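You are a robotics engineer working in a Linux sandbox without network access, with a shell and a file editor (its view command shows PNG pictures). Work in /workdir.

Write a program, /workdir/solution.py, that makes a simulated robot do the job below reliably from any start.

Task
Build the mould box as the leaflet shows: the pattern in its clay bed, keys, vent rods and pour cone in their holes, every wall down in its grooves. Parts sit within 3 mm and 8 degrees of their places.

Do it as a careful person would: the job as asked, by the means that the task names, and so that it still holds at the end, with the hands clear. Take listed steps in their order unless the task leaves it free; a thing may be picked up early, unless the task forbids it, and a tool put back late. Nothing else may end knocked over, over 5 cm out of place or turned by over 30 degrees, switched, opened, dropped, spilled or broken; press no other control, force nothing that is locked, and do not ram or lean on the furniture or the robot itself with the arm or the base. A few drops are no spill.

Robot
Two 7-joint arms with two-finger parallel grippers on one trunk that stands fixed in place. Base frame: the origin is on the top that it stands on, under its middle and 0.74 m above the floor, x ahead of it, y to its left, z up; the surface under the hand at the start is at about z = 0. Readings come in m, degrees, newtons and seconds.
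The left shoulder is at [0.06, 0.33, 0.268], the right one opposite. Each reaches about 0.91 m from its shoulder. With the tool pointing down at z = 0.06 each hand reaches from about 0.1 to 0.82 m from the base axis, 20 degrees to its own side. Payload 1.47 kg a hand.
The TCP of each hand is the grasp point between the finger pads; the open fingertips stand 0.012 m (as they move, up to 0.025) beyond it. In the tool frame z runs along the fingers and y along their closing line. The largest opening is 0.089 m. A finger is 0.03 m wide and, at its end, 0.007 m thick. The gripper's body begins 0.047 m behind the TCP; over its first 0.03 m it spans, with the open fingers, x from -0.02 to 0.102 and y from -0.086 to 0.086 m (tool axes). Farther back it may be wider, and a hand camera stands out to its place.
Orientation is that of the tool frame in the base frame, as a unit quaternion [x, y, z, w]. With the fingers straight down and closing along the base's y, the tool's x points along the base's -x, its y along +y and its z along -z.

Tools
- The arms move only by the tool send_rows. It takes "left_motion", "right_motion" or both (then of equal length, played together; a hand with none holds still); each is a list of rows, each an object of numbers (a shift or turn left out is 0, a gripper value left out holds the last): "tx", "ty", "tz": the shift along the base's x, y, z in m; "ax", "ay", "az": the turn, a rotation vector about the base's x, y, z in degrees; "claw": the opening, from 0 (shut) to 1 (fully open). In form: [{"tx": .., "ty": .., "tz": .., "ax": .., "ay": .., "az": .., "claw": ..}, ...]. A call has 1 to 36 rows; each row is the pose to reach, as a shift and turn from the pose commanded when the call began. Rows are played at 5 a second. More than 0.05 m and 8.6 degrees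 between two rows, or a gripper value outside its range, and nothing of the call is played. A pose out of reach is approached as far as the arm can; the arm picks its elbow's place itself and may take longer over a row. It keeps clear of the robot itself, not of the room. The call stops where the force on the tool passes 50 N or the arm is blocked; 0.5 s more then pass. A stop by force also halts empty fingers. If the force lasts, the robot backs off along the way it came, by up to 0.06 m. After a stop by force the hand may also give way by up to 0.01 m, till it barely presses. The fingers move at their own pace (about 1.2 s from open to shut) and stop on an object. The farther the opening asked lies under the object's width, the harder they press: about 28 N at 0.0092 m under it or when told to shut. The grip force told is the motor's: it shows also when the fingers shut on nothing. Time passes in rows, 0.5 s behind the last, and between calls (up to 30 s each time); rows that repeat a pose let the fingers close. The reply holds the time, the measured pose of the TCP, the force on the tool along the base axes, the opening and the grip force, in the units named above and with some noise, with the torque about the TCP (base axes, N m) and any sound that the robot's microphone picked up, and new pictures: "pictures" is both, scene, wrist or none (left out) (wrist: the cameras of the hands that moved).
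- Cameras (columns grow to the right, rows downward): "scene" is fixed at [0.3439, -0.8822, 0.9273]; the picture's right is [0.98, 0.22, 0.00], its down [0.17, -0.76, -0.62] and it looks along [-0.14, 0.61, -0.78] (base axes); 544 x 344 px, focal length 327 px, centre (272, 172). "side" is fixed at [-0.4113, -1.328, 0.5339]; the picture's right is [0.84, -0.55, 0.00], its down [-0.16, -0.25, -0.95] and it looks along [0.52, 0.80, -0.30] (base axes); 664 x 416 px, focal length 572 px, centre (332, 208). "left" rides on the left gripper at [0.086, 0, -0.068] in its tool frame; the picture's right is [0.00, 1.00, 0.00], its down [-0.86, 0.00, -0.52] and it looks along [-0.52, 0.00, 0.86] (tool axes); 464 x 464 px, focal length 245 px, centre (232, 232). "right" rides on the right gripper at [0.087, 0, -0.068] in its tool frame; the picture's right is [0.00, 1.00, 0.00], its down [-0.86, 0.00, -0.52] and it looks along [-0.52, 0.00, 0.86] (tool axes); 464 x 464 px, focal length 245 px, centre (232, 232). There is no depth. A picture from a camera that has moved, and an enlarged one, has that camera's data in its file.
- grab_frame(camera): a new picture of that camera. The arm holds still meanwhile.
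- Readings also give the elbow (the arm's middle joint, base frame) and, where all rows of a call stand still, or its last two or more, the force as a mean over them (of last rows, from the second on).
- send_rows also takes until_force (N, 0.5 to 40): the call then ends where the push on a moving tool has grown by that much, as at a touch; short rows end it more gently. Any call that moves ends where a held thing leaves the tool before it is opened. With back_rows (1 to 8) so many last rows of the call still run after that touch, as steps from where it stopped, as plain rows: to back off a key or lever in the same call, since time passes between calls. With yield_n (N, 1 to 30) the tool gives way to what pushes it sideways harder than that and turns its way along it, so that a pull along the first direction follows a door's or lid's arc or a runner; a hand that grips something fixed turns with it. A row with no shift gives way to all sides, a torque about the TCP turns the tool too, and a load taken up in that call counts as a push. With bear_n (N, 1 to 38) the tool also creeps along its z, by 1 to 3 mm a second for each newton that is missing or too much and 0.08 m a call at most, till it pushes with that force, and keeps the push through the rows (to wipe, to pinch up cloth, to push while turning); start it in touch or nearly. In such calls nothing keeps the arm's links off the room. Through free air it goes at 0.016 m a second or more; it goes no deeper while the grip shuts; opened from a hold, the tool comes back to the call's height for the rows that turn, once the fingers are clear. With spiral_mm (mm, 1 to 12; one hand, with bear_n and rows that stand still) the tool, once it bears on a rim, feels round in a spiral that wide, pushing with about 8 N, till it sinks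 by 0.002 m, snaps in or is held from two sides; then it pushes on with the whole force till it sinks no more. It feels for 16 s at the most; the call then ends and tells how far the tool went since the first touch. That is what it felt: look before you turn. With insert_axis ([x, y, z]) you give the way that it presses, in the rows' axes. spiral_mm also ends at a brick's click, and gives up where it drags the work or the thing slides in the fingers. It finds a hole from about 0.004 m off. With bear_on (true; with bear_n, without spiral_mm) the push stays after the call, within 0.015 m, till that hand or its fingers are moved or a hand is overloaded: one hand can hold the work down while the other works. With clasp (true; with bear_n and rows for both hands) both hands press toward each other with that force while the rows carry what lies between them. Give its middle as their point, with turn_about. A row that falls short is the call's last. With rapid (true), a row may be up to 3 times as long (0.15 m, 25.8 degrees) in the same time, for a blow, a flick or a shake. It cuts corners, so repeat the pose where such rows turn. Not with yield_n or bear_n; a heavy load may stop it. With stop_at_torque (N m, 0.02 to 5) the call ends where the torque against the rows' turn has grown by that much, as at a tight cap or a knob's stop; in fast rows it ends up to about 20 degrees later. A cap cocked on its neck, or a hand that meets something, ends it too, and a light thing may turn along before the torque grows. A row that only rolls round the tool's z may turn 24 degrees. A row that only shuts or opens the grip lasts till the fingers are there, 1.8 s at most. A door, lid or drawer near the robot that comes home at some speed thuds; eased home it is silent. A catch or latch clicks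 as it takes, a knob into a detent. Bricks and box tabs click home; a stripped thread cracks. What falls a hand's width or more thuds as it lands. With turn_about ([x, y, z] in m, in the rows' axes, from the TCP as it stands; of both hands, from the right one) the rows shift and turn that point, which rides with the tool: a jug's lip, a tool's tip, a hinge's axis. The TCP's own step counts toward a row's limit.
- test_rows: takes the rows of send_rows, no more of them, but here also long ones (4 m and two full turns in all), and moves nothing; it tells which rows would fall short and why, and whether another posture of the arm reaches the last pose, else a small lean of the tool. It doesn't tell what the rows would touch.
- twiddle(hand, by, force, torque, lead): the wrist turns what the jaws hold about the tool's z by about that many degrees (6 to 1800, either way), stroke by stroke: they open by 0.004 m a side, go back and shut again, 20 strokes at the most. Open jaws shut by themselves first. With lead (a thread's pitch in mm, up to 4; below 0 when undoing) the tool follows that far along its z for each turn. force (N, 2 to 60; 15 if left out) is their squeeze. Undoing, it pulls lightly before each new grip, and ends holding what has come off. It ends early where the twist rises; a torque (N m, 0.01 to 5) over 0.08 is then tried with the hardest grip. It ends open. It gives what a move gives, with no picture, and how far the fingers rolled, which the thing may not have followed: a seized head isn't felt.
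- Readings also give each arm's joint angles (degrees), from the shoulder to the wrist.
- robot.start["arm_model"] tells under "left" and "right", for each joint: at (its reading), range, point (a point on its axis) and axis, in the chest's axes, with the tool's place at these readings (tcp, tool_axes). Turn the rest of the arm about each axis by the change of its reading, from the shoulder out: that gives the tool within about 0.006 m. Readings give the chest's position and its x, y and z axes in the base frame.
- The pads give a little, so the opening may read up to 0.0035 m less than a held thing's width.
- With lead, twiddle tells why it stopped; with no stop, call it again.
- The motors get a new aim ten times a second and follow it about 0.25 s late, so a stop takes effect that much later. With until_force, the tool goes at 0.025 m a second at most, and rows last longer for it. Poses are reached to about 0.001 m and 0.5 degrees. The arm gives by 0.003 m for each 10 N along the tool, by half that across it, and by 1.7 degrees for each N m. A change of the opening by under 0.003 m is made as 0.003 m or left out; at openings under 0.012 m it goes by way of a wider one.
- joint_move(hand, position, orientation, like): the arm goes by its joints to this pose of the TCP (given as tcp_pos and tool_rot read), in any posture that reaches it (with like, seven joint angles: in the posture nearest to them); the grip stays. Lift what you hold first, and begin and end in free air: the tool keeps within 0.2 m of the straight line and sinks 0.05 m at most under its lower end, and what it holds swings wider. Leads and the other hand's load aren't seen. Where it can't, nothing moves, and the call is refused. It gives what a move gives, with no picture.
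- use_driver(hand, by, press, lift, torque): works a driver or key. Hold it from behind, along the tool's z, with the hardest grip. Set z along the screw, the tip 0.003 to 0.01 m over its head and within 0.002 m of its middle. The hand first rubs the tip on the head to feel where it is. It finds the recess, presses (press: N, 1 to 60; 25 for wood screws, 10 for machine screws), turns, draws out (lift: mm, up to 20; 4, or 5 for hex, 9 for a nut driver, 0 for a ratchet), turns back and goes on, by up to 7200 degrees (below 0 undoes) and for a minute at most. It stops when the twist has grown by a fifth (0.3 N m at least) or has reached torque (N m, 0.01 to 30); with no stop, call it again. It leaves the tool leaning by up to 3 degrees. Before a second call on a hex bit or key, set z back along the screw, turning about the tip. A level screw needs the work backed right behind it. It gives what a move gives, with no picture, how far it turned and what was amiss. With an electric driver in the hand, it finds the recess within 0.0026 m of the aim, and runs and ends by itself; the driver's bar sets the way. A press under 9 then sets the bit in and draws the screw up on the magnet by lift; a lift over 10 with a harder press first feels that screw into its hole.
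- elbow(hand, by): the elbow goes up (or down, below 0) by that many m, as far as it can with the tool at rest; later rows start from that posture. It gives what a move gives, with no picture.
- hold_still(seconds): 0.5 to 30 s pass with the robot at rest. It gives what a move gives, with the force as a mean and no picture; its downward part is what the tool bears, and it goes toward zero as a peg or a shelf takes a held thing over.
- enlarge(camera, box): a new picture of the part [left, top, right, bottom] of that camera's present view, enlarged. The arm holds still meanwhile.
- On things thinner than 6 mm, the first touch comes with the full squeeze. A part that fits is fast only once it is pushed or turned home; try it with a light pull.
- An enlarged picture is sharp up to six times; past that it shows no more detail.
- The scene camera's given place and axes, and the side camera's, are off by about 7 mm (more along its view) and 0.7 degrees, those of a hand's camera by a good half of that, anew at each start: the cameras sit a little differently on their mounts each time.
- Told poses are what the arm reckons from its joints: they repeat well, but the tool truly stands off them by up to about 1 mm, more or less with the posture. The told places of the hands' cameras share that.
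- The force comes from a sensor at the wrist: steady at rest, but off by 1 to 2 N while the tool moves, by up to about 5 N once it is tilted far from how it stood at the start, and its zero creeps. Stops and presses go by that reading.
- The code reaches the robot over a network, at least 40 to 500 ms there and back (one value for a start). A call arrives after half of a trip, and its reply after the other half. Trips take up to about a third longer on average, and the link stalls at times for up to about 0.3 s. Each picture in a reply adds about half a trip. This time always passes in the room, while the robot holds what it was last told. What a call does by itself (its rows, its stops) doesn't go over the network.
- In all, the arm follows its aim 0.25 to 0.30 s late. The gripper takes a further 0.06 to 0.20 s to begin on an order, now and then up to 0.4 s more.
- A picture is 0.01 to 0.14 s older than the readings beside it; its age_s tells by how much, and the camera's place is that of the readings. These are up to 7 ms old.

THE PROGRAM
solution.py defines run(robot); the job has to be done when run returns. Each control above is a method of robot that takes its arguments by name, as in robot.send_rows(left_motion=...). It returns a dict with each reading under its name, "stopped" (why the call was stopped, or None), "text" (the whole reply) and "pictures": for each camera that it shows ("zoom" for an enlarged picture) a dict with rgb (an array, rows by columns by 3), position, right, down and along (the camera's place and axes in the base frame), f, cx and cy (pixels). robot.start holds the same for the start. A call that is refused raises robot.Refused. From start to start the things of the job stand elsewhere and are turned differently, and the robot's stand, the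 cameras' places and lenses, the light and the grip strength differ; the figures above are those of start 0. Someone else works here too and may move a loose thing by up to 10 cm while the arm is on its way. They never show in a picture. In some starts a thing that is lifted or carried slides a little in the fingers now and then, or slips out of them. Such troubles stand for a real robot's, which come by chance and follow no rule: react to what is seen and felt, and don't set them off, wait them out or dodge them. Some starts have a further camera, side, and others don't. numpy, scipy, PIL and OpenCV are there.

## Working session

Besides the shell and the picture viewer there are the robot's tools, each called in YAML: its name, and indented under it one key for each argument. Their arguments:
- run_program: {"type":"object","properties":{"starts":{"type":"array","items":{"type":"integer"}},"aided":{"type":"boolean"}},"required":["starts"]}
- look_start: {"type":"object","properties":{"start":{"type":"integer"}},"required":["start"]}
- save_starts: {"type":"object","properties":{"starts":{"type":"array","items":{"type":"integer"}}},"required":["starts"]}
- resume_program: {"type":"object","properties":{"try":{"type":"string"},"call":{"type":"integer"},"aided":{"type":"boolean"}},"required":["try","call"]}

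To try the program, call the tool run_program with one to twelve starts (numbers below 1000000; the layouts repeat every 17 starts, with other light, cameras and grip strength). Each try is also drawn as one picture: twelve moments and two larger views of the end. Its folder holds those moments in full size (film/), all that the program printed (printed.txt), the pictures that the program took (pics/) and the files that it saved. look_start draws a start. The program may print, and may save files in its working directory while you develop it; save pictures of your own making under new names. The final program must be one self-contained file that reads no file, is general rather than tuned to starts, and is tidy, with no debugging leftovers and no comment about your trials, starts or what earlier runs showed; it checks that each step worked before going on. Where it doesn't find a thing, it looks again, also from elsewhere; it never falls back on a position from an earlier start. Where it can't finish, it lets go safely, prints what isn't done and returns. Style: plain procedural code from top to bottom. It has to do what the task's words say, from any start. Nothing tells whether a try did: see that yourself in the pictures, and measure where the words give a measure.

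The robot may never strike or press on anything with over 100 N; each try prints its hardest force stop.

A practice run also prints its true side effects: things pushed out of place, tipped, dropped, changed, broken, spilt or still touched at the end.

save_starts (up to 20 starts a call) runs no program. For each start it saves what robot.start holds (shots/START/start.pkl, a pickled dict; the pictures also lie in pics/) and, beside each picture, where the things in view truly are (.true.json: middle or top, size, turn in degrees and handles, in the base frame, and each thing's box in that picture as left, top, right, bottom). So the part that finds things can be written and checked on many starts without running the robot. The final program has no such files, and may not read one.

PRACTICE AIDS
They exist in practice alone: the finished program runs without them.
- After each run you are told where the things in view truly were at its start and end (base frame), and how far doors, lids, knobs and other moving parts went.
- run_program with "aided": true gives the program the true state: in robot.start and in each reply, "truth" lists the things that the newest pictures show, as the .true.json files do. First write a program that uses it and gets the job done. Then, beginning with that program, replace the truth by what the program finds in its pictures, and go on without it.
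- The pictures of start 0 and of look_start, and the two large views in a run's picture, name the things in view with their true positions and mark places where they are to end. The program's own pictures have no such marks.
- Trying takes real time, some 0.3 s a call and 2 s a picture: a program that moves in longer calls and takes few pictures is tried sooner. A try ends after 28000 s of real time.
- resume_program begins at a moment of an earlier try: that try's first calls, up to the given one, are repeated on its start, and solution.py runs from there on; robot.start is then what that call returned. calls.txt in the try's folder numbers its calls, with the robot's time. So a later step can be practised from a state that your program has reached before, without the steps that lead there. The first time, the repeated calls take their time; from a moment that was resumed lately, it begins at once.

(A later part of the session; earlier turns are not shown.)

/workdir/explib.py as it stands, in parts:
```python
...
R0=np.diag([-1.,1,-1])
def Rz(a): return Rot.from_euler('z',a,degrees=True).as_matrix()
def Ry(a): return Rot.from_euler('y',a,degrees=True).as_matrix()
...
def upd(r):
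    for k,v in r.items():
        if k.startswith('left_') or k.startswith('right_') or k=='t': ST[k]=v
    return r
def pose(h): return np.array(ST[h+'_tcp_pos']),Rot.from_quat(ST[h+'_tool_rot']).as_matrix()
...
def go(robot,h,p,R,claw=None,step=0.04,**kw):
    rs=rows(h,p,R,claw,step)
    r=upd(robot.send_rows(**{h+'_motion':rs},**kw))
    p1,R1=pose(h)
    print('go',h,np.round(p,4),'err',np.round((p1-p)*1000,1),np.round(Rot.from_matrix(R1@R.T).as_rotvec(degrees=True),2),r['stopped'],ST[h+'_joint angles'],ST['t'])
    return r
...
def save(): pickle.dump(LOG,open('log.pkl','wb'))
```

View /workdir/view/s.png

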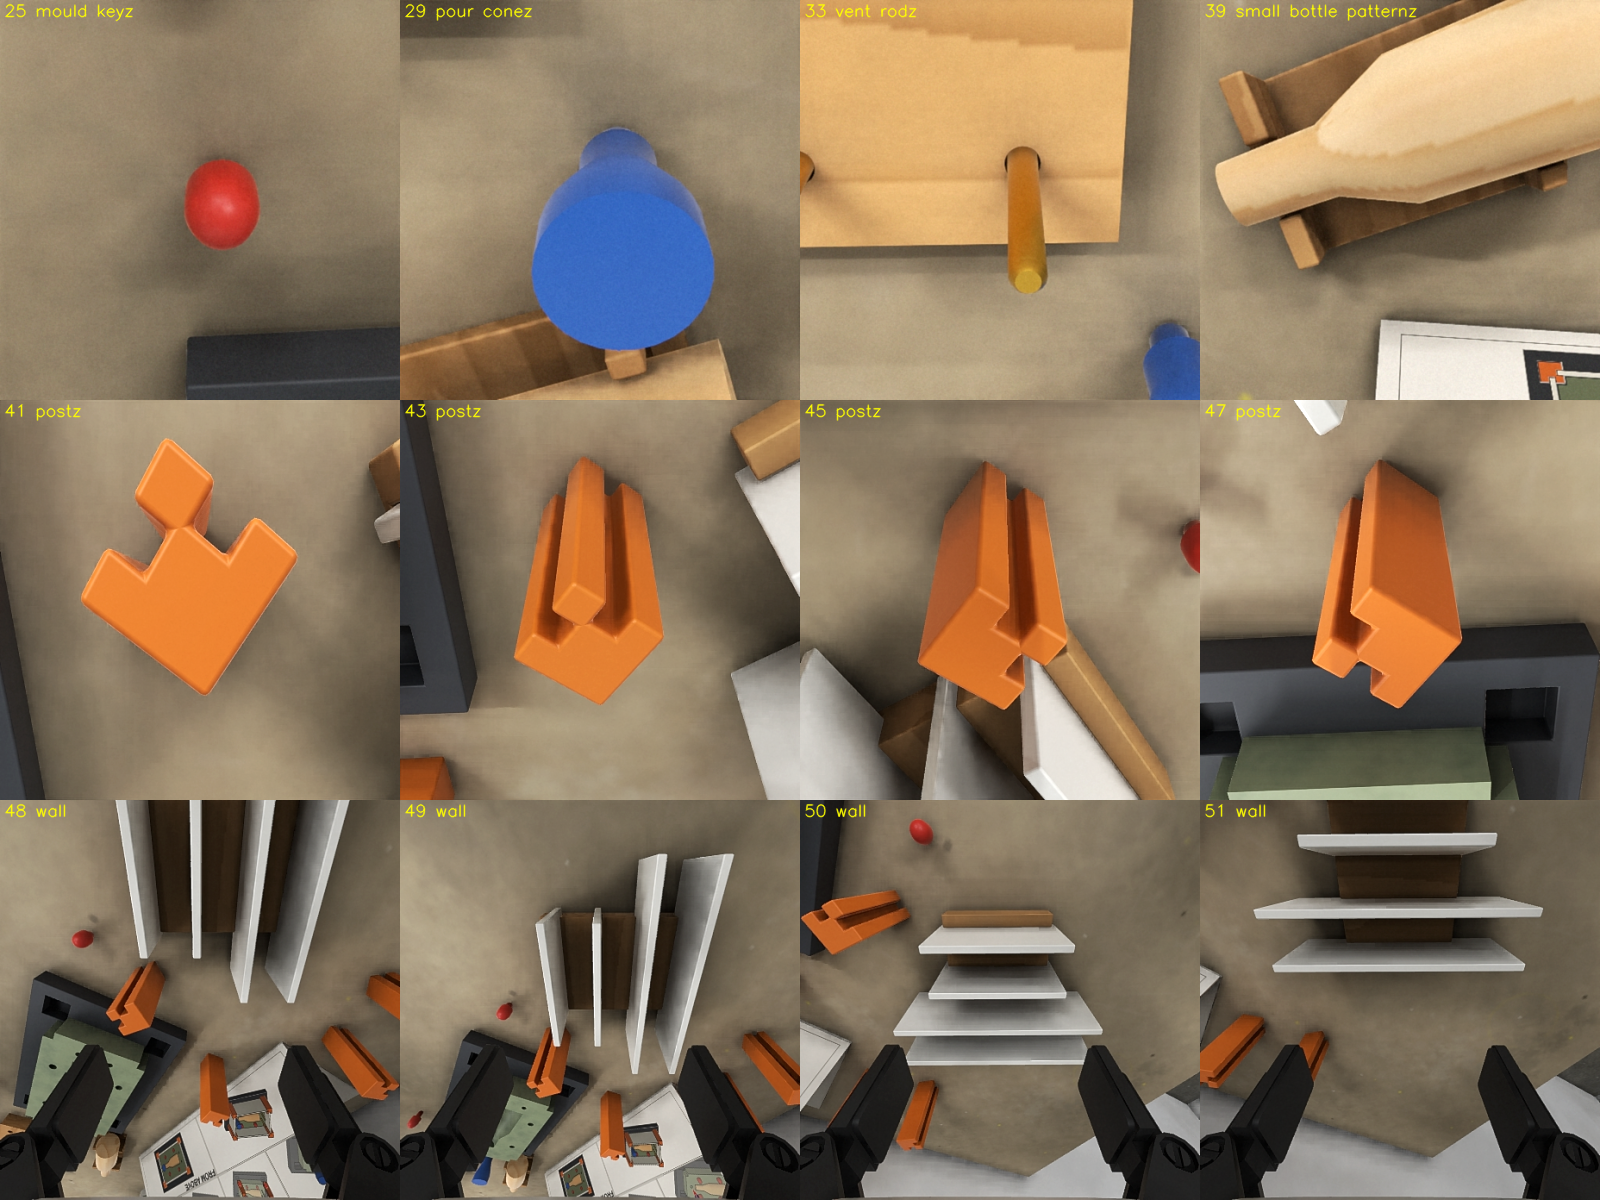

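```bash
cd /workdir; cat > ba0.py <<'E'
import pickle,numpy as np,cv2
from scipy.optimize import least_squares
from scipy.spatial.transform import Rotation as Rot
from scipy.ndimage import map_coordinates
from PIL import Image
L=pickle.load(open('runs/003_start9/log.pkl','rb'))
def cam(p,c=np.zeros(6)):
    R=np.c_[p['right'],p['down'],p['along']]
    U,_,V=np.linalg.svd(R);R=U@V
    return p['position']+R@c[:3],R@Rot.from_rotvec(c[3:6]).as_matrix()
def proj(p,P,c=np.zeros(6)):
    o,R=cam(p,c);q=(np.atleast_2d(P)-o)@R
    return q[:,:2]/q[:,2:]*p['f']+[p['cx'],p['cy']]
def back(p,uv,z,c=np.zeros(6)):
    o,R=cam(p,c);d=np.c_[(np.atleast_2d(uv)-[p['cx'],p['cy']])/p['f'],np.ones(len(np.atleast_2d(uv)))]@R.T
    return o+d*((z-o[2])/d[:,2])[:,None]
def rect(p,centre,yaw,z,w,h,res,c=np.zeros(6)):
    xs=(np.arange(w)-w/2+.5)*res;ys=-(np.arange(h)-h/2+.5)*res
    X,Y=np.meshgrid(xs,ys);a=np.radians(yaw)
    P=np.stack([centre[0]+X*np.cos(a)-Y*np.sin(a),centre[1]+X*np.sin(a)+Y*np.cos(a),X*0+z],-1).reshape(-1,3)
    uv=(proj(p,P,c)-.5).reshape(h,w,2).astype(np.float32)
    return cv2.remap(p['rgb'],uv[...,0],uv[...,1],cv2.INTER_CUBIC)
if __name__=='__main__':
    H0=np.array([[0.075,0],[0.04,0.04],[0.04,-0.04],[-0.04,0.04],[-0.04,-0.04],[-0.075,0.02],[-0.075,-0.02]])
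    obs=[]
    for i in list(range(9))+[9,11,13,15]:
        p=L[i]['pic'];g=p['rgb'].astype(float)[...,1]
        im=p['rgb'].astype(float)
        green=((im[...,1]>im[...,0]*1.05)&(im[...,1]>im[...,2]*1.1)&(im[...,1]>50)).astype(np.uint8)
        lvl=np.median(g[green>0])
        n,lab,st,ce=cv2.connectedComponentsWithStats((g<lvl*.55).astype(np.uint8))
        a=np.radians(-87);Rb=np.array([[np.cos(a),-np.sin(a)],[np.sin(a),np.cos(a)]])
        for k in range(1,n):
            if not 25<st[k,4]<900: continue
            P=back(p,ce[k]+.5,0.052)[0];q=(P[:2]-[0.352,-0.061])@Rb
            d=np.linalg.norm(H0-q,axis=1);j=d.argmin()
            if d[j]>0.012: continue
            th=np.linspace(0,2*np.pi,32,endpoint=False);rs=np.linspace(0.002,0.008,61)
            pts=[]
            for t in th:
                Q=P+np.c_[rs*np.cos(t),rs*np.sin(t),rs*0];uv=proj(p,Q)
                v=map_coordinates(g,(uv-.5).T[::-1],order=1);dv=np.gradient(v);w=np.clip(dv-dv.max()*.4,0,None)
                pts.append((uv*w[:,None]).sum(0)/w.sum())
            obs.append((i,j,np.array(pts)))
    print(len(obs))
    def res(x,show=False):
        c=x[:6];H=x[6:20].reshape(7,2);rad=x[20:27];z=0.052+x[27]*0;out=[]
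        for i,j,pts in obs:
            Q=back(L[i]['pic'],pts,z,c)[:,:2]-H[j]
            r=np.linalg.norm(Q,axis=1)-rad[j];out.append(r*1000)
        return np.concatenate(out)
    x0=np.r_[np.zeros(6),(H0@Rb.T+[0.352,-0.061]).ravel(),np.ones(7)*.0045,0]
    s=least_squares(res,x0,x_scale=0.001,loss='soft_l1',f_scale=.3);x=s.x
    print('cam',x[:3]*1000,np.degrees(x[3:6]),'rms',np.sqrt(np.mean(s.fun**2)))
    H=x[6:20].reshape(7,2);cc=H[1:5].mean(0);ax=H[0]-H[5:].mean(0);a=np.arctan2(ax[1],ax[0]);Rb=np.array([[np.cos(a),-np.sin(a)],[np.sin(a),np.cos(a)]])
    print(cc,np.degrees(a));print(np.round((H-cc)@Rb*1000,2),np.round(x[20:27]*2000,2))
    for i in sorted(set(o[0] for o in obs)):
        e=[]
        for ii,j,pts in obs:
            if ii==i:
                Q=back(L[i]['pic'],pts,0.052,x[:6])[:,:2];e.append(Q.mean(0)-H[j])
        e=np.array(e)*1000;print(i,len(e),np.round(e.mean(0),2),np.round(e.std(0),2))
    pickle.dump((x[:6],cc,np.degrees(a)),open('cal9.pkl','wb'))
    im=rect(L[8]['pic'],cc,np.degrees(a),0.052,1200,800,0.0002,x[:6])
    Image.fromarray(im).save('view/s.png')
E
python3 ba0.py
```

```text
72
cam [-2.93059987 -0.57956999  6.18083641] [ 0.00516274 -0.20334187 -0.11379026] rms 0.1371697117774453
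[ 0.35230146 -0.06039209] -86.71376744864051
[[ 7.407e+01 -2.000e-02]
 [ 4.004e+01  3.602e+01]
 [ 4.003e+01 -3.604e+01]
 [-4.006e+01  4.007e+01]
 [-4.002e+01 -4.005e+01]
 [-7.507e+01  1.799e+01]
 [-7.504e+01 -1.803e+01]] [10.44  8.45  8.47  8.49  8.5   6.43  6.44]
0 7 [0.03 0.08] [0.05 0.02]
1 7 [0.03 0.09] [0.03 0.04]
2 7 [-0.08 -0.12] [0.05 0.04]
3 7 [-0.07 -0.14] [0.05 0.05]
4 7 [-0.15  0.05] [0.06 0.06]
5 7 [-0.13  0.09] [0.03 0.04]
6 7 [-0.   -0.04] [0.06 0.09]
7 5 [-0.   -0.01] [0.05 0.02]
8 7 [ 0.09 -0.19] [0.04 0.05]
9 4 [-0.1  0. ] [0.04 0.05]
11 1 [-0.22 -0.3 ] [0. 0.]
13 5 [-0.16  0.06] [0.03 0.06]
15 1 [0.05 0.11] [0. 0.]
```

View /workdir/view/s.png

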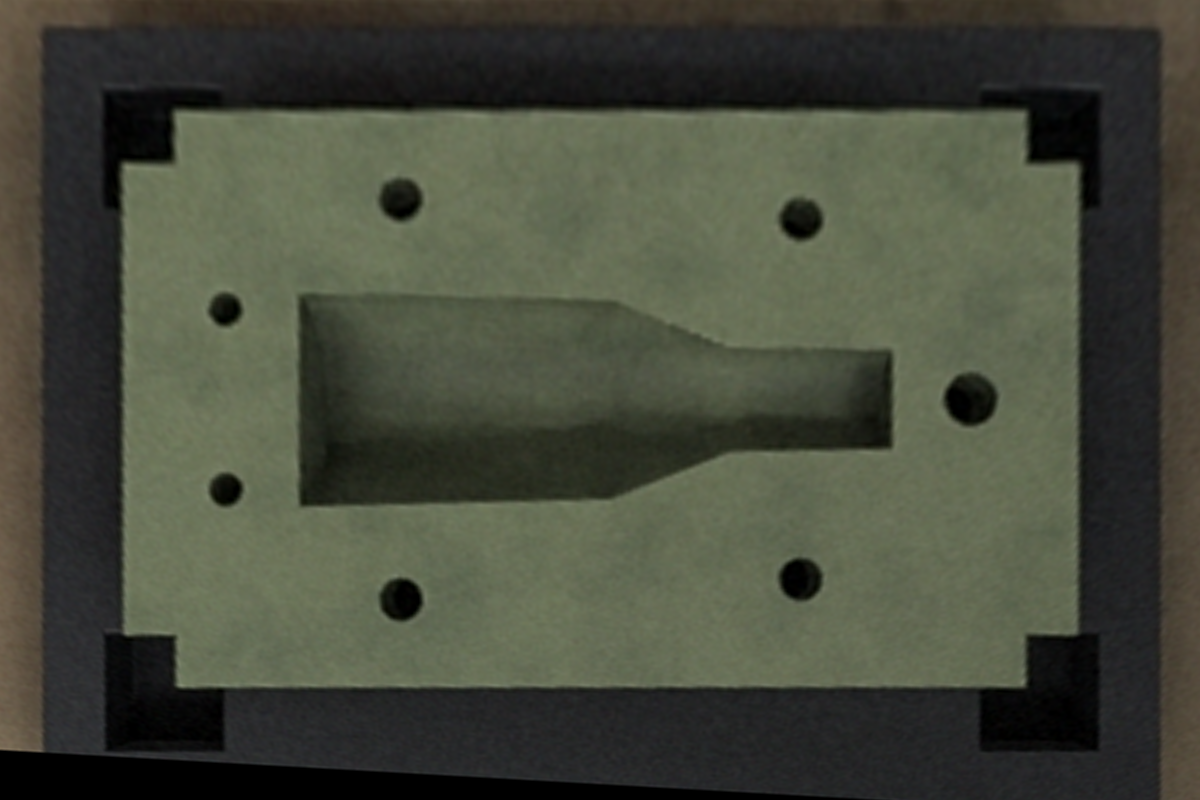

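```bash
cd /workdir
cat explib.py > solution.py; cat >> solution.py <<'E'
def run(robot):
    upd(robot.start)
    go(robot,'left',[0.25,0.5,0.33],R0)
    h='right'
    R=Rz(180)@R0
    r=upd(robot.joint_move(hand=h,position=[0.41,-0.33,0.2],orientation=list(Rot.from_matrix(R).as_quat()),like=[0,0,0,130,0,50,0]))
    print(r['text'])
    # small moves
    for k in range(3):
        r=upd(robot.hold_still(seconds=0.5)); print('hold',r['right_tcp_pos'],r['right_tool_rot'],r['right_ft_force'])
    for d in [0.0002,0.0002,0.0002,0.0005,-0.0005,-0.0002,-0.0002,0.001,-0.001]:
        p0=pose(h)[0]; r=upd(robot.send_rows(right_motion=[{'tx':d,'ty':d}])); print('small',d,np.round((pose(h)[0]-p0)*1000,2),r['right_tool_rot'],r['t'])
    for d in [0.1,0.1,0.2,-0.2,-0.1,0.5]:
        r=upd(robot.send_rows(right_motion=[{'az':d}])); print('rot',d,r['right_tcp_pos'],r['right_tool_rot'],r['t'])
    for k in range(2):
      for dz in (-0.03,0.03):
        r=upd(robot.send_rows(right_motion=[{'tz':dz*i/5} for i in range(1,6)])); print('z',r['right_tcp_pos'],r['right_tool_rot'],r['right_ft_force'],r['t'])
        r=upd(robot.hold_still(seconds=1)); print('hold',r['right_tcp_pos'],r['right_tool_rot'],r['right_ft_force'])
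    robot.send_rows(right_motion=[{'claw':0.35}])
    p0,Rc=pose(h)
    def row(p,R):
        return dict(zip(('tx','ty','tz','ax','ay','az'),map(float,np.r_[p-p0,Rot.from_matrix(R@Rc.T).as_rotvec(degrees=True)])))
    for rad in (0.22,0.19,0.16,0.13,0.10):
        for tilt in (0,25,45,-20):
            for yaw in ((180,135,90,45) if tilt<=0 else (90,60,30,10)):
                R=Rz(yaw)@R0@Ry(tilt)
                p=np.array([0.06+rad,-0.33,0.014])-R[:,2]*0.025
                t=robot.test_rows(right_motion=[row(p0,Rz(yaw)@R0),row(p+[0.08,0,0.1],R),row(p+[0,0,0.06],R),row(p,R)])
                print(rad,tilt,yaw,np.round(R[:,0],1),t['text'].replace('right hand would fall short','').replace('of the arm reaches the last pose',''))
E
```

```text
(no output)
```

run_program:
  starts: [9]

```text
start 9: the program ran to its end; ended at 72 s after 109 calls; force stops 0; side effects: none; picture: runs/004_start9/film.png
truly, at the start (base frame, m): moulding board middle [0.352, -0.061, 0.026], turned -87.0 degrees; small bottle pattern middle [0.457, -0.282, 0.028], turned -157.0 degrees; mould key middle [0.285, 0.128, 0.015], turned -44.0 degrees; mould key middle [0.229, -0.186, 0.015], turned -13.0 degrees; mould key middle [0.126, -0.209, 0.015], turned 140.0 degrees; mould key middle [0.172, -0.185, 0.015], turned -98.0 degrees; vent rod middle [0.328, -0.292, 0.036], turned -89.0 degrees; vent rod middle [0.329, -0.337, 0.036], turned -89.0 degrees; pour cone middle [0.383, -0.254, 0.029], turned -169.0 degrees; corner post middle [0.358, 0.12, 0.044], turned 145.0 degrees; corner post middle [0.496, 0.04, 0.044], turned -85.0 degrees; corner post middle [0.59, 0.254, 0.044], turned 44.0 degrees; corner post middle [0.609, 0.173, 0.044], turned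 19.0 degrees; short box wall middle [0.317, 0.216, 0.042], turned -58.0 degrees; short box wall middle [0.349, 0.236, 0.042], turned -58.0 degrees; long box wall middle [0.381, 0.257, 0.042], turned -58.0 degrees
truly, at the end (base frame, m): moulding board middle [0.352, -0.061, 0.026], turned -87.0 degrees; small bottle pattern middle [0.457, -0.282, 0.028], turned -157.0 degrees; mould key middle [0.285, 0.128, 0.015], turned -44.0 degrees; mould key middle [0.229, -0.186, 0.015], turned -13.0 degrees; mould key middle [0.126, -0.209, 0.015], turned 140.0 degrees; mould key middle [0.172, -0.185, 0.015], turned -98.0 degrees; vent rod middle [0.328, -0.292, 0.036], turned -89.0 degrees; vent rod middle [0.329, -0.337, 0.036], turned -89.0 degrees; pour cone middle [0.383, -0.254, 0.029], turned -169.0 degrees; corner post middle [0.358, 0.12, 0.044], turned 145.0 degrees; corner post middle [0.496, 0.04, 0.044], turned -85.0 degrees; corner post middle [0.59, 0.254, 0.044], turned 44.0 degrees; corner post middle [0.609, 0.173, 0.044], turned 19.0 degrees; short box wall middle [0.317, 0.216, 0.042], turned -58.0 degrees; short box wall middle [0.349, 0.236, 0.042], turned -58.0 degrees; long box wall middle [0.381, 0.257, 0.042], turned -58.0 degrees
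-0.  0.] : row 3, 4 (row 3: joint 2, 4 at its end (1 is at the shoulder); short by 0.032 m and 0.0 degrees; no clear posture reaches the last pose from here)
0.1 0 135 [ 0.7 -0.7  0. ] : row 3, 4 (row 3: joint 2, 4 at its end (1 is at the shoulder); short by 0.031 m and 0.0 degrees; no clear posture reaches the last pose from here)
0.1 0 90 [-0. -1.  0.] : row 3, 4 (row 3: the arm would meet the robot's body; short by 0.043 m and 0.0 degrees; no clear posture reaches the last pose from here)
0.1 0 45 [-0.7 -0.7  0. ] : row 3, 4 (row 3: joint 4, 7 at its end (1 is at the shoulder); short by 0.038 m and 0.0 degrees; no clear posture reaches the last pose from here)
0.1 25 90 [-0.  -0.9  0.4] : row 3, 4 (row 3: the arm would meet the robot's body; short by 0.055 m and 0.0 degrees; no clear posture reaches the last pose from here)
0.1 25 60 [-0.5 -0.8  0.4] : row 3, 4 (row 3: the arm would meet the robot's body; short by 0.013 m and 0.0 degrees; no clear posture reaches the last pose from here)
0.1 25 30 [-0.8 -0.5  0.4] : row 3, 4 (row 3: the arm would meet the robot's body; short by 0.017 m and 0.0 degrees; no clear posture reaches the last pose from here)
0.1 25 10 [-0.9 -0.2  0.4] : row 3, 4 (row 3: the arm would meet the robot's body; short by 0.02 m and 0.0 degrees; no clear posture reaches the last pose from here; it does with the tool turned by [-3.0, 15.0, 0.0] degrees about the base axes)
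0.1 45 90 [-0.  -0.7  0.7] : row 3, 4 (row 3: the arm would meet the robot's body; short by 0.023 m and 0.0 degrees; no clear posture reaches the last pose from here)
0.1 45 60 [-0.4 -0.6  0.7] : row 3, 4 (row 3: the arm would meet the robot's body; short by 0.01 m and 0.0 degrees; no clear posture reaches the last pose from here)
0.1 45 30 [-0.6 -0.4  0.7] : row 3, 4 (row 3: the arm would meet the robot's body; short by 0.004 m and 0.0 degrees; another posture )
0.1 45 10 [-0.7 -0.1  0.7] every row is in reach
0.1 -20 180 [ 0.9 -0.  -0.3] every row is in reach
0.1 -20 135 [ 0.7 -0.7 -0.3] : row 3, 4 (row 3: the arm would meet the robot's body; short by 0.011 m and 0.0 degrees; no clear posture reaches the last pose from here)
0.1 -20 90 [-0.  -0.9 -0.3] : row 3, 4 (row 3: the arm would meet the robot's body; short by 0.042 m and 0.0 degrees; no clear posture reaches the last pose from here)
0.1 -20 45 [-0.7 -0.7 -0.3] : row 3, 4 (row 3: joint 2, 4 at its end (1 is at the shoulder); short by 0.091 m and 0.0 degrees; no clear posture reaches the last pose from here)
```

```bash
cd /workdir; d=$(ls -d runs/* | tail -1); grep -v '^left\|^chest' $d/printed.txt | cut -c1-220
```

```text
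go left [0.25 0.5  0.33] err [-0.6  0.  -0.3] [-0.11  0.    0.  ] None [48.3, -78.7, -36.8, 131.2, -41.4, 117.5, -162.2] 2.7
t: 6.5
right_tcp_pos: [0.4092, -0.3305, 0.1994]
right_tool_rot: [1.0, -0.002, -0.002, -0.003]
right_ft_force: [-0.2, 0.2, 0.0]
right_moment: [-0.02, -0.04, 0.0]
right_gripper_width: 0.0888
right_gripper_force: 0.1
right_joint angles: [0.0, -21.5, -0.3, 143.1, 0.2, 58.5, -0.1]
right_elbow: [0.0022, -0.33, 0.5601]
hold [0.4094, -0.3304, 0.1998] [1.0, -0.001, -0.001, -0.003] [-0.1, 0.2, 0.0]
hold [0.4094, -0.3304, 0.1998] [1.0, -0.001, -0.001, -0.003] [-0.2, 0.2, 0.0]
hold [0.4094, -0.3304, 0.1998] [1.0, -0.001, -0.001, -0.003] [-0.2, 0.1, 0.0]
small 0.0002 [ 1.2  0.8 -0.2] [1.0, -0.001, -0.001, -0.003] 11.7
small 0.0002 [-0.1 -0.1 -0.2] [1.0, -0.001, -0.001, -0.003] 12.8
small 0.0002 [0.  0.  0.1] [1.0, -0.001, -0.001, -0.003] 13.9
small 0.0005 [0. 0. 0.] [1.0, -0.001, -0.001, -0.003] 15.0
small -0.0005 [0. 0. 0.] [1.0, -0.001, -0.001, -0.003] 16.1
small -0.0002 [0. 0. 0.] [1.0, -0.001, -0.001, -0.003] 17.2
small -0.0002 [0. 0. 0.] [1.0, -0.001, -0.001, -0.003] 18.4
small 0.001 [1.3 1.  0.3] [1.0, -0.001, -0.001, -0.003] 19.5
small -0.001 [-1.1 -0.8 -0.2] [1.0, -0.001, -0.001, -0.003] 20.6
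rot 0.1 [0.4108, -0.3294, 0.1996] [1.0, -0.001, -0.001, -0.003] 21.7
rot 0.1 [0.4108, -0.3294, 0.1996] [1.0, -0.001, -0.001, -0.003] 22.8
rot 0.2 [0.4104, -0.3304, 0.1994] [1.0, 0.003, -0.001, -0.003] 23.9
rot -0.2 [0.4105, -0.3304, 0.1994] [1.0, 0.003, -0.001, -0.003] 25.1
rot -0.1 [0.4105, -0.3304, 0.1994] [1.0, 0.003, -0.001, -0.003] 26.2
rot 0.5 [0.4105, -0.3304, 0.1994] [1.0, 0.003, -0.001, -0.003] 27.3
z [0.4102, -0.3298, 0.1698] [1.0, 0.003, -0.002, -0.003] [-0.1, 0.0, 0.1] 29.2
hold [0.4102, -0.3298, 0.17] [1.0, 0.003, -0.001, -0.003] [-0.3, 0.0, 0.2]
z [0.41, -0.33, 0.1999] [1.0, 0.003, -0.001, -0.003] [-0.1, 0.1, 0.1] 33.0
hold [0.41, -0.33, 0.1997] [1.0, 0.003, -0.001, -0.003] [-0.1, 0.1, 0.1]
z [0.4102, -0.3298, 0.1702] [1.0, 0.003, -0.001, -0.003] [-0.5, -0.1, 0.1] 36.8
hold [0.4102, -0.3298, 0.1702] [1.0, 0.003, -0.001, -0.003] [-0.4, -0.1, 0.0]
z [0.4098, -0.3299, 0.2003] [1.0, 0.003, -0.001, -0.003] [0.0, 0.0, -0.2] 40.5
hold [0.4098, -0.3299, 0.2] [1.0, 0.003, -0.001, -0.003] [0.1, -0.1, -0.1]
0.22 0 180 [ 1. -0.  0.] every row is in reach
0.22 0 135 [ 0.7 -0.7  0. ] every row is in reach
0.22 0 90 [-0. -1.  0.] every row is in reach
0.22 0 45 [-0.7 -0.7  0. ] every row is in reach
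0.22 25 90 [-0.  -0.9  0.4] every row is in reach
0.22 25 60 [-0.5 -0.8  0.4] every row is in reach
0.22 25 30 [-0.8 -0.5  0.4] every row is in reach
0.22 25 10 [-0.9 -0.2  0.4] every row is in reach
0.22 45 90 [-0.  -0.7  0.7] every row is in reach
0.22 45 60 [-0.4 -0.6  0.7] every row is in reach
0.22 45 30 [-0.6 -0.4  0.7] every row is in reach
0.22 45 10 [-0.7 -0.1  0.7] every row is in reach
0.22 -20 180 [ 0.9 -0.  -0.3] every row is in reach
0.22 -20 135 [ 0.7 -0.7 -0.3] every row is in reach
0.22 -20 90 [-0.  -0.9 -0.3] every row is in reach
0.22 -20 45 [-0.7 -0.7 -0.3] : row 4 (row 4: joint 2, 4 at its end (1 is at the shoulder); short by 0.04 m and 0.0 degrees; another posture )
0.19 0 180 [ 1. -0.  0.] every row is in reach
0.19 0 135 [ 0.7 -0.7  0. ] every row is in reach
0.19 0 90 [-0. -1.  0.] every row is in reach
0.19 0 45 [-0.7 -0.7  0. ] every row is in reach
0.19 25 90 [-0.  -0.9  0.4] every row is in reach
0.19 25 60 [-0.5 -0.8  0.4] every row is in reach
0.19 25 30 [-0.8 -0.5  0.4] every row is in reach
0.19 25 10 [-0.9 -0.2  0.4] every row is in reach
0.19 45 90 [-0.  -0.7  0.7] every row is in reach
0.19 45 60 [-0.4 -0.6  0.7] every row is in reach
0.19 45 30 [-0.6 -0.4  0.7] every row is in reach
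0.19 45 10 [-0.7 -0.1  0.7] every row is in reach
0.19 -20 180 [ 0.9 -0.  -0.3] every row is in reach
0.19 -20 135 [ 0.7 -0.7 -0.3] every row is in reach
0.19 -20 90 [-0.  -0.9 -0.3] every row is in reach
0.19 -20 45 [-0.7 -0.7 -0.3] : row 3, 4 (row 3: joint 2, 4 at its end (1 is at the shoulder); short by 0.019 m and 0.0 degrees; another posture )
0.16 0 180 [ 1. -0.  0.] : row 4 (row 4: joint 2, 4 at its end (1 is at the shoulder); short by 0.028 m and 0.0 degrees; another posture )
0.16 0 135 [ 0.7 -0.7  0. ] : row 4 (row 4: joint 2, 4 at its end (1 is at the shoulder); short by 0.026 m and 0.0 degrees; another posture )
0.16 0 90 [-0. -1.  0.] : row 4 (row 4: joint 2, 4 at its end (1 is at the shoulder); short by 0.021 m and 0.0 degrees; another posture )
0.16 0 45 [-0.7 -0.7  0. ] : row 4 (row 4: joint 4, 7 at its end (1 is at the shoulder); short by 0.045 m and 0.0 degrees; another posture )
0.16 25 90 [-0.  -0.9  0.4] every row is in reach
0.16 25 60 [-0.5 -0.8  0.4] every row is in reach
0.16 25 30 [-0.8 -0.5  0.4] every row is in reach
0.16 25 10 [-0.9 -0.2  0.4] every row is in reach
0.16 45 90 [-0.  -0.7  0.7] every row is in reach
0.16 45 60 [-0.4 -0.6  0.7] every row is in reach
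0.16 45 30 [-0.6 -0.4  0.7] every row is in reach
0.16 45 10 [-0.7 -0.1  0.7] every row is in reach
0.16 -20 180 [ 0.9 -0.  -0.3] every row is in reach
0.16 -20 135 [ 0.7 -0.7 -0.3] every row is in reach
0.16 -20 90 [-0.  -0.9 -0.3] every row is in reach
0.16 -20 45 [-0.7 -0.7 -0.3] : row 3, 4 (row 3: joint 2, 4 at its end (1 is at the shoulder); short by 0.045 m and 0.0 degrees; no clear posture reaches the last pose from here; it does with the tool turned by [-11.0, 11
0.13 0 180 [ 1. -0.  0.] : row 3, 4 (row 3: joint 2, 4 at its end (1 is at the shoulder); short by 0.009 m and 0.0 degrees; another posture )
0.13 0 135 [ 0.7 -0.7  0. ] : row 3, 4 (row 3: joint 2, 4 at its end (1 is at the shoulder); short by 0.008 m and 0.0 degrees; another posture )
0.13 0 90 [-0. -1.  0.] : row 3, 4 (row 3: joint 4 at its end (1 is at the shoulder); short by 0.01 m and 0.0 degrees; no clear posture reaches the last pose from here; it does with the tool turned by [0.0, 15.0, 0.0] de
0.13 0 45 [-0.7 -0.7  0. ] : row 3, 4 (row 3: joint 4, 7 at its end (1 is at the shoulder); short by 0.016 m and 0.0 degrees; no clear posture reaches the last pose from here; it does with the tool turned by [-11.0, 11.0
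0.13 25 90 [-0.  -0.9  0.4] : row 3, 4 (row 3: the arm would meet the robot's body; short by 0.01 m and 0.0 degrees; no clear posture reaches the last pose from here; it does with the tool turned by [-11.0, 10.0, -4.0] d
0.13 25 60 [-0.5 -0.8  0.4] every row is in reach
0.13 25 30 [-0.8 -0.5  0.4] every row is in reach
0.13 25 10 [-0.9 -0.2  0.4] every row is in reach
0.13 45 90 [-0.  -0.7  0.7] : row 4 (row 4: the arm would meet the robot's body; short by 0.027 m and 0.0 degrees; no clear posture reaches the last pose from here; it does with the tool turned by [-15.0, 0.0, 0.0] degre
0.13 45 60 [-0.4 -0.6  0.7] every row is in reach
0.13 45 30 [-0.6 -0.4  0.7] every row is in reach
0.13 45 10 [-0.7 -0.1  0.7] every row is in reach
0.13 -20 180 [ 0.9 -0.  -0.3] every row is in reach
0.13 -20 135 [ 0.7 -0.7 -0.3] every row is in reach
0.13 -20 90 [-0.  -0.9 -0.3] : row 3, 4 (row 3: the arm would meet the robot's body; short by 0.018 m and 0.0 degrees; no clear posture reaches the last pose from here; it does with the tool turned by [0.0, 14.0, 5.0] de
0.13 -20 45 [-0.7 -0.7 -0.3] : row 3, 4 (row 3: joint 2, 4 at its end (1 is at the shoulder); short by 0.069 m and 0.0 degrees; no clear posture reaches the last pose from here; it does with the tool turned by [-1.0, 29.
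0.1 0 180 [ 1. -0.  0.] : row 3, 4 (row 3: joint 2, 4 at its end (1 is at the shoulder); short by 0.032 m and 0.0 degrees; no clear posture reaches the last pose from here)
0.1 0 135 [ 0.7 -0.7  0. ] : row 3, 4 (row 3: joint 2, 4 at its end (1 is at the shoulder); short by 0.031 m and 0.0 degrees; no clear posture reaches the last pose from here)
0.1 0 90 [-0. -1.  0.] : row 3, 4 (row 3: the arm would meet the robot's body; short by 0.043 m and 0.0 degrees; no clear posture reaches the last pose from here)
0.1 0 45 [-0.7 -0.7  0. ] : row 3, 4 (row 3: joint 4, 7 at its end (1 is at the shoulder); short by 0.038 m and 0.0 degrees; no clear posture reaches the last pose from here)
0.1 25 90 [-0.  -0.9  0.4] : row 3, 4 (row 3: the arm would meet the robot's body; short by 0.055 m and 0.0 degrees; no clear posture reaches the last pose from here)
0.1 25 60 [-0.5 -0.8  0.4] : row 3, 4 (row 3: the arm would meet the robot's body; short by 0.013 m and 0.0 degrees; no clear posture reaches the last pose from here)
0.1 25 30 [-0.8 -0.5  0.4] : row 3, 4 (row 3: the arm would meet the robot's body; short by 0.017 m and 0.0 degrees; no clear posture reaches the last pose from here)
0.1 25 10 [-0.9 -0.2  0.4] : row 3, 4 (row 3: the arm would meet the robot's body; short by 0.02 m and 0.0 degrees; no clear posture reaches the last pose from here; it does with the tool turned by [-3.0, 15.0, 0.0] degr
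0.1 45 90 [-0.  -0.7  0.7] : row 3, 4 (row 3: the arm would meet the robot's body; short by 0.023 m and 0.0 degrees; no clear posture reaches the last pose from here)
0.1 45 60 [-0.4 -0.6  0.7] : row 3, 4 (row 3: the arm would meet the robot's body; short by 0.01 m and 0.0 degrees; no clear posture reaches the last pose from here)
0.1 45 30 [-0.6 -0.4  0.7] : row 3, 4 (row 3: the arm would meet the robot's body; short by 0.004 m and 0.0 degrees; another posture )
0.1 45 10 [-0.7 -0.1  0.7] every row is in reach
0.1 -20 180 [ 0.9 -0.  -0.3] every row is in reach
0.1 -20 135 [ 0.7 -0.7 -0.3] : row 3, 4 (row 3: the arm would meet the robot's body; short by 0.011 m and 0.0 degrees; no clear posture reaches the last pose from here)
0.1 -20 90 [-0.  -0.9 -0.3] : row 3, 4 (row 3: the arm would meet the robot's body; short by 0.042 m and 0.0 degrees; no clear posture reaches the last pose from here)
0.1 -20 45 [-0.7 -0.7 -0.3] : row 3, 4 (row 3: joint 2, 4 at its end (1 is at the shoulder); short by 0.091 m and 0.0 degrees; no clear posture reaches the last pose from here)
```

```bash
cd /workdir; cat explib.py > solution.py; cat >> solution.py <<'E'
def run(robot):
    upd(robot.start)
    go(robot,'left',[0.25,0.5,0.33],R0)
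    h='right'
    rng=np.random.default_rng(0)
    C={}
    def send(lst,tag,**kw):
        rs=[dict(zip(('tx','ty','tz','ax','ay','az'),map(float,np.r_[p-C['p'],Rot.from_matrix(R@C['R'].T).as_rotvec(degrees=True)]))) for p,R in lst]
        t0=time.time()
        r=upd(robot.send_rows(right_motion=rs,**kw)); C['p'],C['R']=lst[-1]
        p,R=pose(h)
        print(f'{tag:12s}',np.round((p-C['p'])*1000,1),np.round(Rot.from_matrix(R@C['R'].T).as_rotvec(degrees=True),1),r['right_joint angles'],r['t'],round(time.time()-t0,2))
    def rv(v): return Rot.from_rotvec(v,degrees=True).as_matrix()
    for pos,yaw,like in (([0.36,-0.08,0.2],-130,[40,0,0,130,0,50,0]),([0.36,-0.08,0.2],-40,[60,-20,-20,130,0,50,-90])):
        R=Rz(yaw)@R0; P=np.array(pos)
        r=upd(robot.joint_move(hand=h,position=pos,orientation=list(Rot.from_matrix(R).as_quat()),like=like))
        C['p'],C['R']=P,R
        send([(P,R)],'still')
        for k in range(4):
            send([(P+[0,0,0.004*(k+1)],R)],'step4')
        for k in range(4):
            send([(P+[0,0,0.016-0.002*(k+1)],R)],'step2')
        for k in range(3):
            send([(P+[0,0,0.01],R@rv([1,1,1])),(P+[0,0,0.01],R@rv([1,1,1])),(P,R)],'rot1ret')
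        for k in range(3):
            send([(P+[0,0,0.0],R@rv([0,0,3])),(P+[0,0,0.0],R@rv([0,0,3])),(P,R)],'yaw3ret')
        for k in range(3):
            send([(P+[0,0,0.03],R),(P+[0,0,0.03],R),(P,R)],'up30ret')
        for k in range(3):
            send([(P+[0,0,0.02],R)],'up')
            send([(P+[0,0,0.02-0.002*i],R) for i in range(1,11)],'slowdown',until_force=5)
        send([(P,R)]*5,'still5')
    t0=time.time(); robot.grab_frame(camera=h); print(time.time()-t0)
    t0=time.time(); robot.enlarge(camera=h,box=[100,100,200,200]); print(time.time()-t0)
E
```

```text
(no output)
```

run_program:
  starts: [9]

```text
start 9: the program ran to its end; ended at 86 s after 55 calls; force stops 0; side effects: none; picture: runs/005_start9/film.png
truly, at the start (base frame, m): moulding board middle [0.352, -0.061, 0.026], turned -87.0 degrees; small bottle pattern middle [0.457, -0.282, 0.028], turned -157.0 degrees; mould key middle [0.285, 0.128, 0.015], turned -44.0 degrees; mould key middle [0.229, -0.186, 0.015], turned -13.0 degrees; mould key middle [0.126, -0.209, 0.015], turned 140.0 degrees; mould key middle [0.172, -0.185, 0.015], turned -98.0 degrees; vent rod middle [0.328, -0.292, 0.036], turned -89.0 degrees; vent rod middle [0.329, -0.337, 0.036], turned -89.0 degrees; pour cone middle [0.383, -0.254, 0.029], turned -169.0 degrees; corner post middle [0.358, 0.12, 0.044], turned 145.0 degrees; corner post middle [0.496, 0.04, 0.044], turned -85.0 degrees; corner post middle [0.59, 0.254, 0.044], turned 44.0 degrees; corner post middle [0.609, 0.173, 0.044], turned 19.0 degrees; short box wall middle [0.317, 0.216, 0.042], turned -58.0 degrees; short box wall middle [0.349, 0.236, 0.042], turned -58.0 degrees; long box wall middle [0.381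, 0.257, 0.042], turned -58.0 degrees
truly, at the end (base frame, m): moulding board middle [0.352, -0.061, 0.026], turned -87.0 degrees; small bottle pattern middle [0.457, -0.282, 0.028], turned -157.0 degrees; mould key middle [0.285, 0.128, 0.015], turned -44.0 degrees; mould key middle [0.229, -0.186, 0.015], turned -13.0 degrees; mould key middle [0.126, -0.209, 0.015], turned 140.0 degrees; mould key middle [0.172, -0.185, 0.015], turned -98.0 degrees; vent rod middle [0.328, -0.292, 0.036], turned -89.0 degrees; vent rod middle [0.329, -0.337, 0.036], turned -89.0 degrees; pour cone middle [0.383, -0.254, 0.029], turned -169.0 degrees; corner post middle [0.358, 0.12, 0.044], turned 145.0 degrees; corner post middle [0.496, 0.04, 0.044], turned -85.0 degrees; corner post middle [0.59, 0.254, 0.044], turned 44.0 degrees; corner post middle [0.609, 0.173, 0.044], turned 19.0 degrees; short box wall middle [0.317, 0.216, 0.042], turned -58.0 degrees; short box wall middle [0.349, 0.236, 0.042], turned -58.0 degrees; long box wall middle [0.381, 0.257, 0.042], turned -58.0 degrees
0.3  0.2] [ 0.1 -0.  -0.1] [57.1, -14.3, -16.5, 135.3, -4.5, 58.3, -96.5] 49.0 0.55
step4        [ 0.2 -0.2  0.4] [ 0.2 -0.1 -0.1] [57.0, -14.6, -16.4, 134.9, -4.6, 59.0, -96.4] 50.1 0.44
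step4        [-0.2 -0.4  0.3] [ 0.1  0.1 -0.1] [57.0, -14.8, -16.3, 134.5, -4.6, 59.7, -96.4] 51.2 0.43
step4        [ 0.  -0.1  0.4] [ 0.3  0.  -0.1] [57.0, -15.1, -16.2, 134.0, -4.6, 60.4, -96.3] 52.3 0.44
step2        [ 0.  -0.5 -0.3] [ 0.1  0.1 -0.1] [57.0, -14.9, -16.2, 134.3, -4.6, 60.0, -96.4] 53.4 0.44
step2        [ 0.  -0.5 -0.3] [ 0.1  0.1 -0.1] [56.9, -14.8, -16.3, 134.5, -4.5, 59.7, -96.4] 54.5 0.52
step2        [-0.1 -0.6 -0.2] [ 0.1  0.1 -0.1] [56.9, -14.6, -16.3, 134.7, -4.5, 59.3, -96.4] 55.7 0.43
step2        [-0.1 -0.3 -0. ] [ 0.1  0.1 -0.1] [56.9, -14.5, -16.3, 135.0, -4.5, 59.0, -96.5] 56.8 0.43
rot1ret      [-0.8  0.4 -0.3] [ 0.   0.1 -0.1] [56.9, -13.8, -16.2, 135.7, -4.3, 57.7, -96.5] 58.3 0.64
rot1ret      [-0.6  0.2  0. ] [ 0.   0.1 -0.1] [56.7, -13.9, -16.1, 135.7, -4.3, 57.7, -96.5] 59.8 0.65
rot1ret      [-0.2 -0.3 -0.1] [0.1 0.1 0. ] [56.5, -13.9, -16.0, 135.8, -4.3, 57.6, -96.7] 61.3 0.75
yaw3ret      [-0.2 -0.4  0. ] [0.1 0.1 0.1] [56.4, -13.9, -15.9, 135.8, -4.3, 57.6, -96.8] 62.8 0.64
yaw3ret      [-0.2 -0.3 -0.1] [0.1 0.1 0. ] [56.3, -13.9, -15.8, 135.8, -4.3, 57.5, -96.7] 64.4 0.66
yaw3ret      [-0.2 -0.3 -0.1] [ 0.2 -0.1 -0.1] [56.2, -13.9, -15.7, 135.8, -4.3, 57.5, -96.7] 65.9 0.66
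up30ret      [ 0.  -0.6 -0.8] [ 0.1  0.1 -0.1] [58.8, -14.1, -18.2, 135.9, -5.0, 57.6, -96.1] 67.4 0.77
up30ret      [ 0.2 -0.2 -0.3] [ 0.1  0.1 -0.1] [58.3, -14.0, -17.7, 135.8, -4.8, 57.6, -96.2] 68.9 0.66
up30ret      [-0.1 -0.4 -0.3] [ 0.1 -0.  -0.2] [57.8, -14.0, -17.3, 135.9, -4.7, 57.6, -96.3] 70.4 0.68
up           [-0.3  0.4  0.3] [ 0.2 -0.1 -0.1] [57.7, -15.4, -16.7, 133.6, -4.9, 61.0, -96.0] 71.5 0.5
slowdown     [0.1 0.1 0.2] [ 0.1  0.1 -0.1] [57.5, -14.0, -16.9, 135.8, -4.6, 57.6, -96.3] 74.4 1.32
up           [-0.1  0.   0.3] [ 0.2 -0.1 -0.1] [57.4, -15.3, -16.4, 133.6, -4.8, 61.0, -96.1] 75.5 0.49
slowdown     [-0.1  0.  -0.7] [ 0.1  0.1 -0.1] [57.2, -13.9, -16.6, 135.9, -4.5, 57.5, -96.4] 78.5 1.22
up           [-0.3  0.   0.4] [ 0.2 -0.1 -0.1] [57.1, -15.4, -16.1, 133.6, -4.7, 61.0, -96.2] 79.6 0.6
slowdown     [-0.5  0.   0.2] [ 0.1  0.1 -0.1] [56.9, -14.0, -16.3, 135.8, -4.5, 57.6, -96.4] 82.5 1.29
still5       [-0.4  0.   0.4] [ 0.2 -0.1 -0.1] [56.9, -14.0, -16.3, 135.8, -4.5, 57.6, -96.4] 84.4 0.78
0.6489629745483398
0.4594259262084961
```

```bash
cd /workdir; d=$(ls -d runs/* | tail -1); head -n 36 $d/printed.txt | cut -c1-220
```

```text
go left [0.25 0.5  0.33] err [-0.3 -0.2 -0.3] [-0.11  0.    0.  ] None [48.4, -78.7, -36.8, 131.2, -41.4, 117.5, -162.1] 2.7
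still        [0.  0.3 0. ] [-0.1 -0.   0.2] [42.3, -13.2, -2.3, 135.7, -0.8, 57.6, -9.7] 7.4 0.5
step4        [0.  0.2 0.1] [-0.1 -0.   0.2] [42.3, -13.6, -2.3, 135.3, -0.8, 58.3, -9.7] 8.6 0.43
step4        [-0.1  0.1  0.2] [-0.1 -0.   0.2] [42.2, -13.8, -2.2, 134.9, -0.8, 59.0, -9.7] 9.7 0.43
step4        [-0.3 -0.1  0.1] [-0.1 -0.   0.2] [42.2, -14.1, -2.2, 134.4, -0.8, 59.7, -9.7] 10.8 0.43
step4        [0.  0.2 0.8] [-0.1 -0.2  0.2] [42.2, -14.4, -2.2, 133.9, -0.7, 60.4, -9.7] 11.9 0.43
step2        [-0.1  0.  -0. ] [-0.1 -0.   0.2] [42.2, -14.2, -2.2, 134.1, -0.7, 60.1, -9.7] 13.0 0.51
step2        [0.  0.1 0.1] [-0.1 -0.   0.2] [42.2, -14.1, -2.2, 134.4, -0.7, 59.7, -9.7] 14.1 0.43
step2        [-0.2  0.1  0.3] [-0.1 -0.   0.2] [42.2, -13.9, -2.1, 134.6, -0.7, 59.3, -9.7] 15.2 0.44
step2        [-0.2  0.1 -0. ] [-0.1 -0.   0.2] [42.1, -13.8, -2.1, 134.8, -0.7, 59.0, -9.7] 16.3 0.44
rot1ret      [ 0.  -0.2  0.1] [0.1 0.  0.1] [42.0, -13.3, -2.2, 135.8, -0.5, 57.6, -9.9] 17.9 0.59
rot1ret      [0.  0.1 0.5] [0.  0.  0.1] [41.9, -13.3, -2.0, 135.6, -0.6, 57.7, -9.7] 19.4 0.66
rot1ret      [0.3 0.1 0.1] [-0.   0.1  0.1] [41.8, -13.1, -2.0, 135.5, -0.4, 57.8, -10.0] 20.9 0.59
yaw3ret      [-0.1  0.2  0.1] [-0.   0.1  0.1] [41.7, -13.2, -1.8, 135.6, -0.4, 57.7, -10.0] 22.4 0.6
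yaw3ret      [ 0.   0.1 -0.1] [-0.   0.1 -0.1] [41.6, -13.2, -1.7, 135.6, -0.4, 57.7, -9.8] 23.9 0.59
yaw3ret      [ 0.1  0.  -0.1] [-0.   0.1 -0.2] [41.5, -13.2, -1.7, 135.6, -0.4, 57.7, -9.8] 25.4 0.68
up30ret      [0.1 0.2 0.4] [-0.1  0.2 -0.3] [41.1, -13.1, -1.3, 135.5, -0.2, 57.8, -9.7] 26.9 0.63
up30ret      [-0.3  0.   0.1] [-0.1  0.2 -0.2] [40.8, -13.2, -0.9, 135.6, -0.2, 57.8, -9.8] 28.5 0.61
up30ret      [0.2 0.3 0.1] [-0.1  0.2 -0.2] [40.4, -13.0, -0.6, 135.4, -0.1, 57.8, -9.9] 30.0 0.61
up           [ 0.   0.  -0.1] [-0.   0.1 -0.2] [40.3, -14.4, -0.5, 133.4, -0.1, 61.1, -9.9] 31.1 0.54
slowdown     [0.3 0.5 0. ] [-0.   0.1 -0.2] [40.2, -13.1, -0.4, 135.5, 0.0, 57.7, -9.9] 34.0 1.09
up           [-0.3  0.   0.6] [-0.   0.1 -0.2] [40.1, -14.5, -0.3, 133.4, 0.0, 61.2, -10.0] 35.1 0.46
slowdown     [-0.3  0.1  0. ] [-0.1  0.2 -0.2] [40.0, -13.2, -0.2, 135.6, 0.1, 57.7, -10.0] 38.0 1.23
up           [ 0.2 -0.3  0. ] [ 0.1  0.  -0.3] [39.8, -14.5, -0.1, 133.4, 0.1, 61.1, -10.1] 39.1 0.46
slowdown     [ 0.1  0.4 -0.2] [-0.1  0.2 -0.2] [39.8, -13.0, 0.0, 135.5, 0.1, 57.7, -10.0] 42.0 1.17
still5       [0.2 0.4 0.1] [-0.   0.1 -0.2] [39.8, -13.1, 0.0, 135.5, 0.1, 57.7, -10.0] 44.0 0.83
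still        [ 0.2 -0.1  0.3] [ 0.1  0.1 -0.1] [57.1, -13.9, -16.6, 135.7, -4.5, 57.6, -96.5] 47.9 0.47
step4        [ 0.  -0.3  0.2] [ 0.1 -0.  -0.1] [57.1, -14.3, -16.5, 135.3, -4.5, 58.3, -96.5] 49.0 0.55
step4        [ 0.2 -0.2  0.4] [ 0.2 -0.1 -0.1] [57.0, -14.6, -16.4, 134.9, -4.6, 59.0, -96.4] 50.1 0.44
step4        [-0.2 -0.4  0.3] [ 0.1  0.1 -0.1] [57.0, -14.8, -16.3, 134.5, -4.6, 59.7, -96.4] 51.2 0.43
step4        [ 0.  -0.1  0.4] [ 0.3  0.  -0.1] [57.0, -15.1, -16.2, 134.0, -4.6, 60.4, -96.3] 52.3 0.44
step2        [ 0.  -0.5 -0.3] [ 0.1  0.1 -0.1] [57.0, -14.9, -16.2, 134.3, -4.6, 60.0, -96.4] 53.4 0.44
step2        [ 0.  -0.5 -0.3] [ 0.1  0.1 -0.1] [56.9, -14.8, -16.3, 134.5, -4.5, 59.7, -96.4] 54.5 0.52
step2        [-0.1 -0.6 -0.2] [ 0.1  0.1 -0.1] [56.9, -14.6, -16.3, 134.7, -4.5, 59.3, -96.4] 55.7 0.43
step2        [-0.1 -0.3 -0. ] [ 0.1  0.1 -0.1] [56.9, -14.5, -16.3, 135.0, -4.5, 59.0, -96.5] 56.8 0.43
rot1ret      [-0.8  0.4 -0.3] [ 0.   0.1 -0.1] [56.9, -13.8, -16.2, 135.7, -4.3, 57.7, -96.5] 58.3 0.64
```

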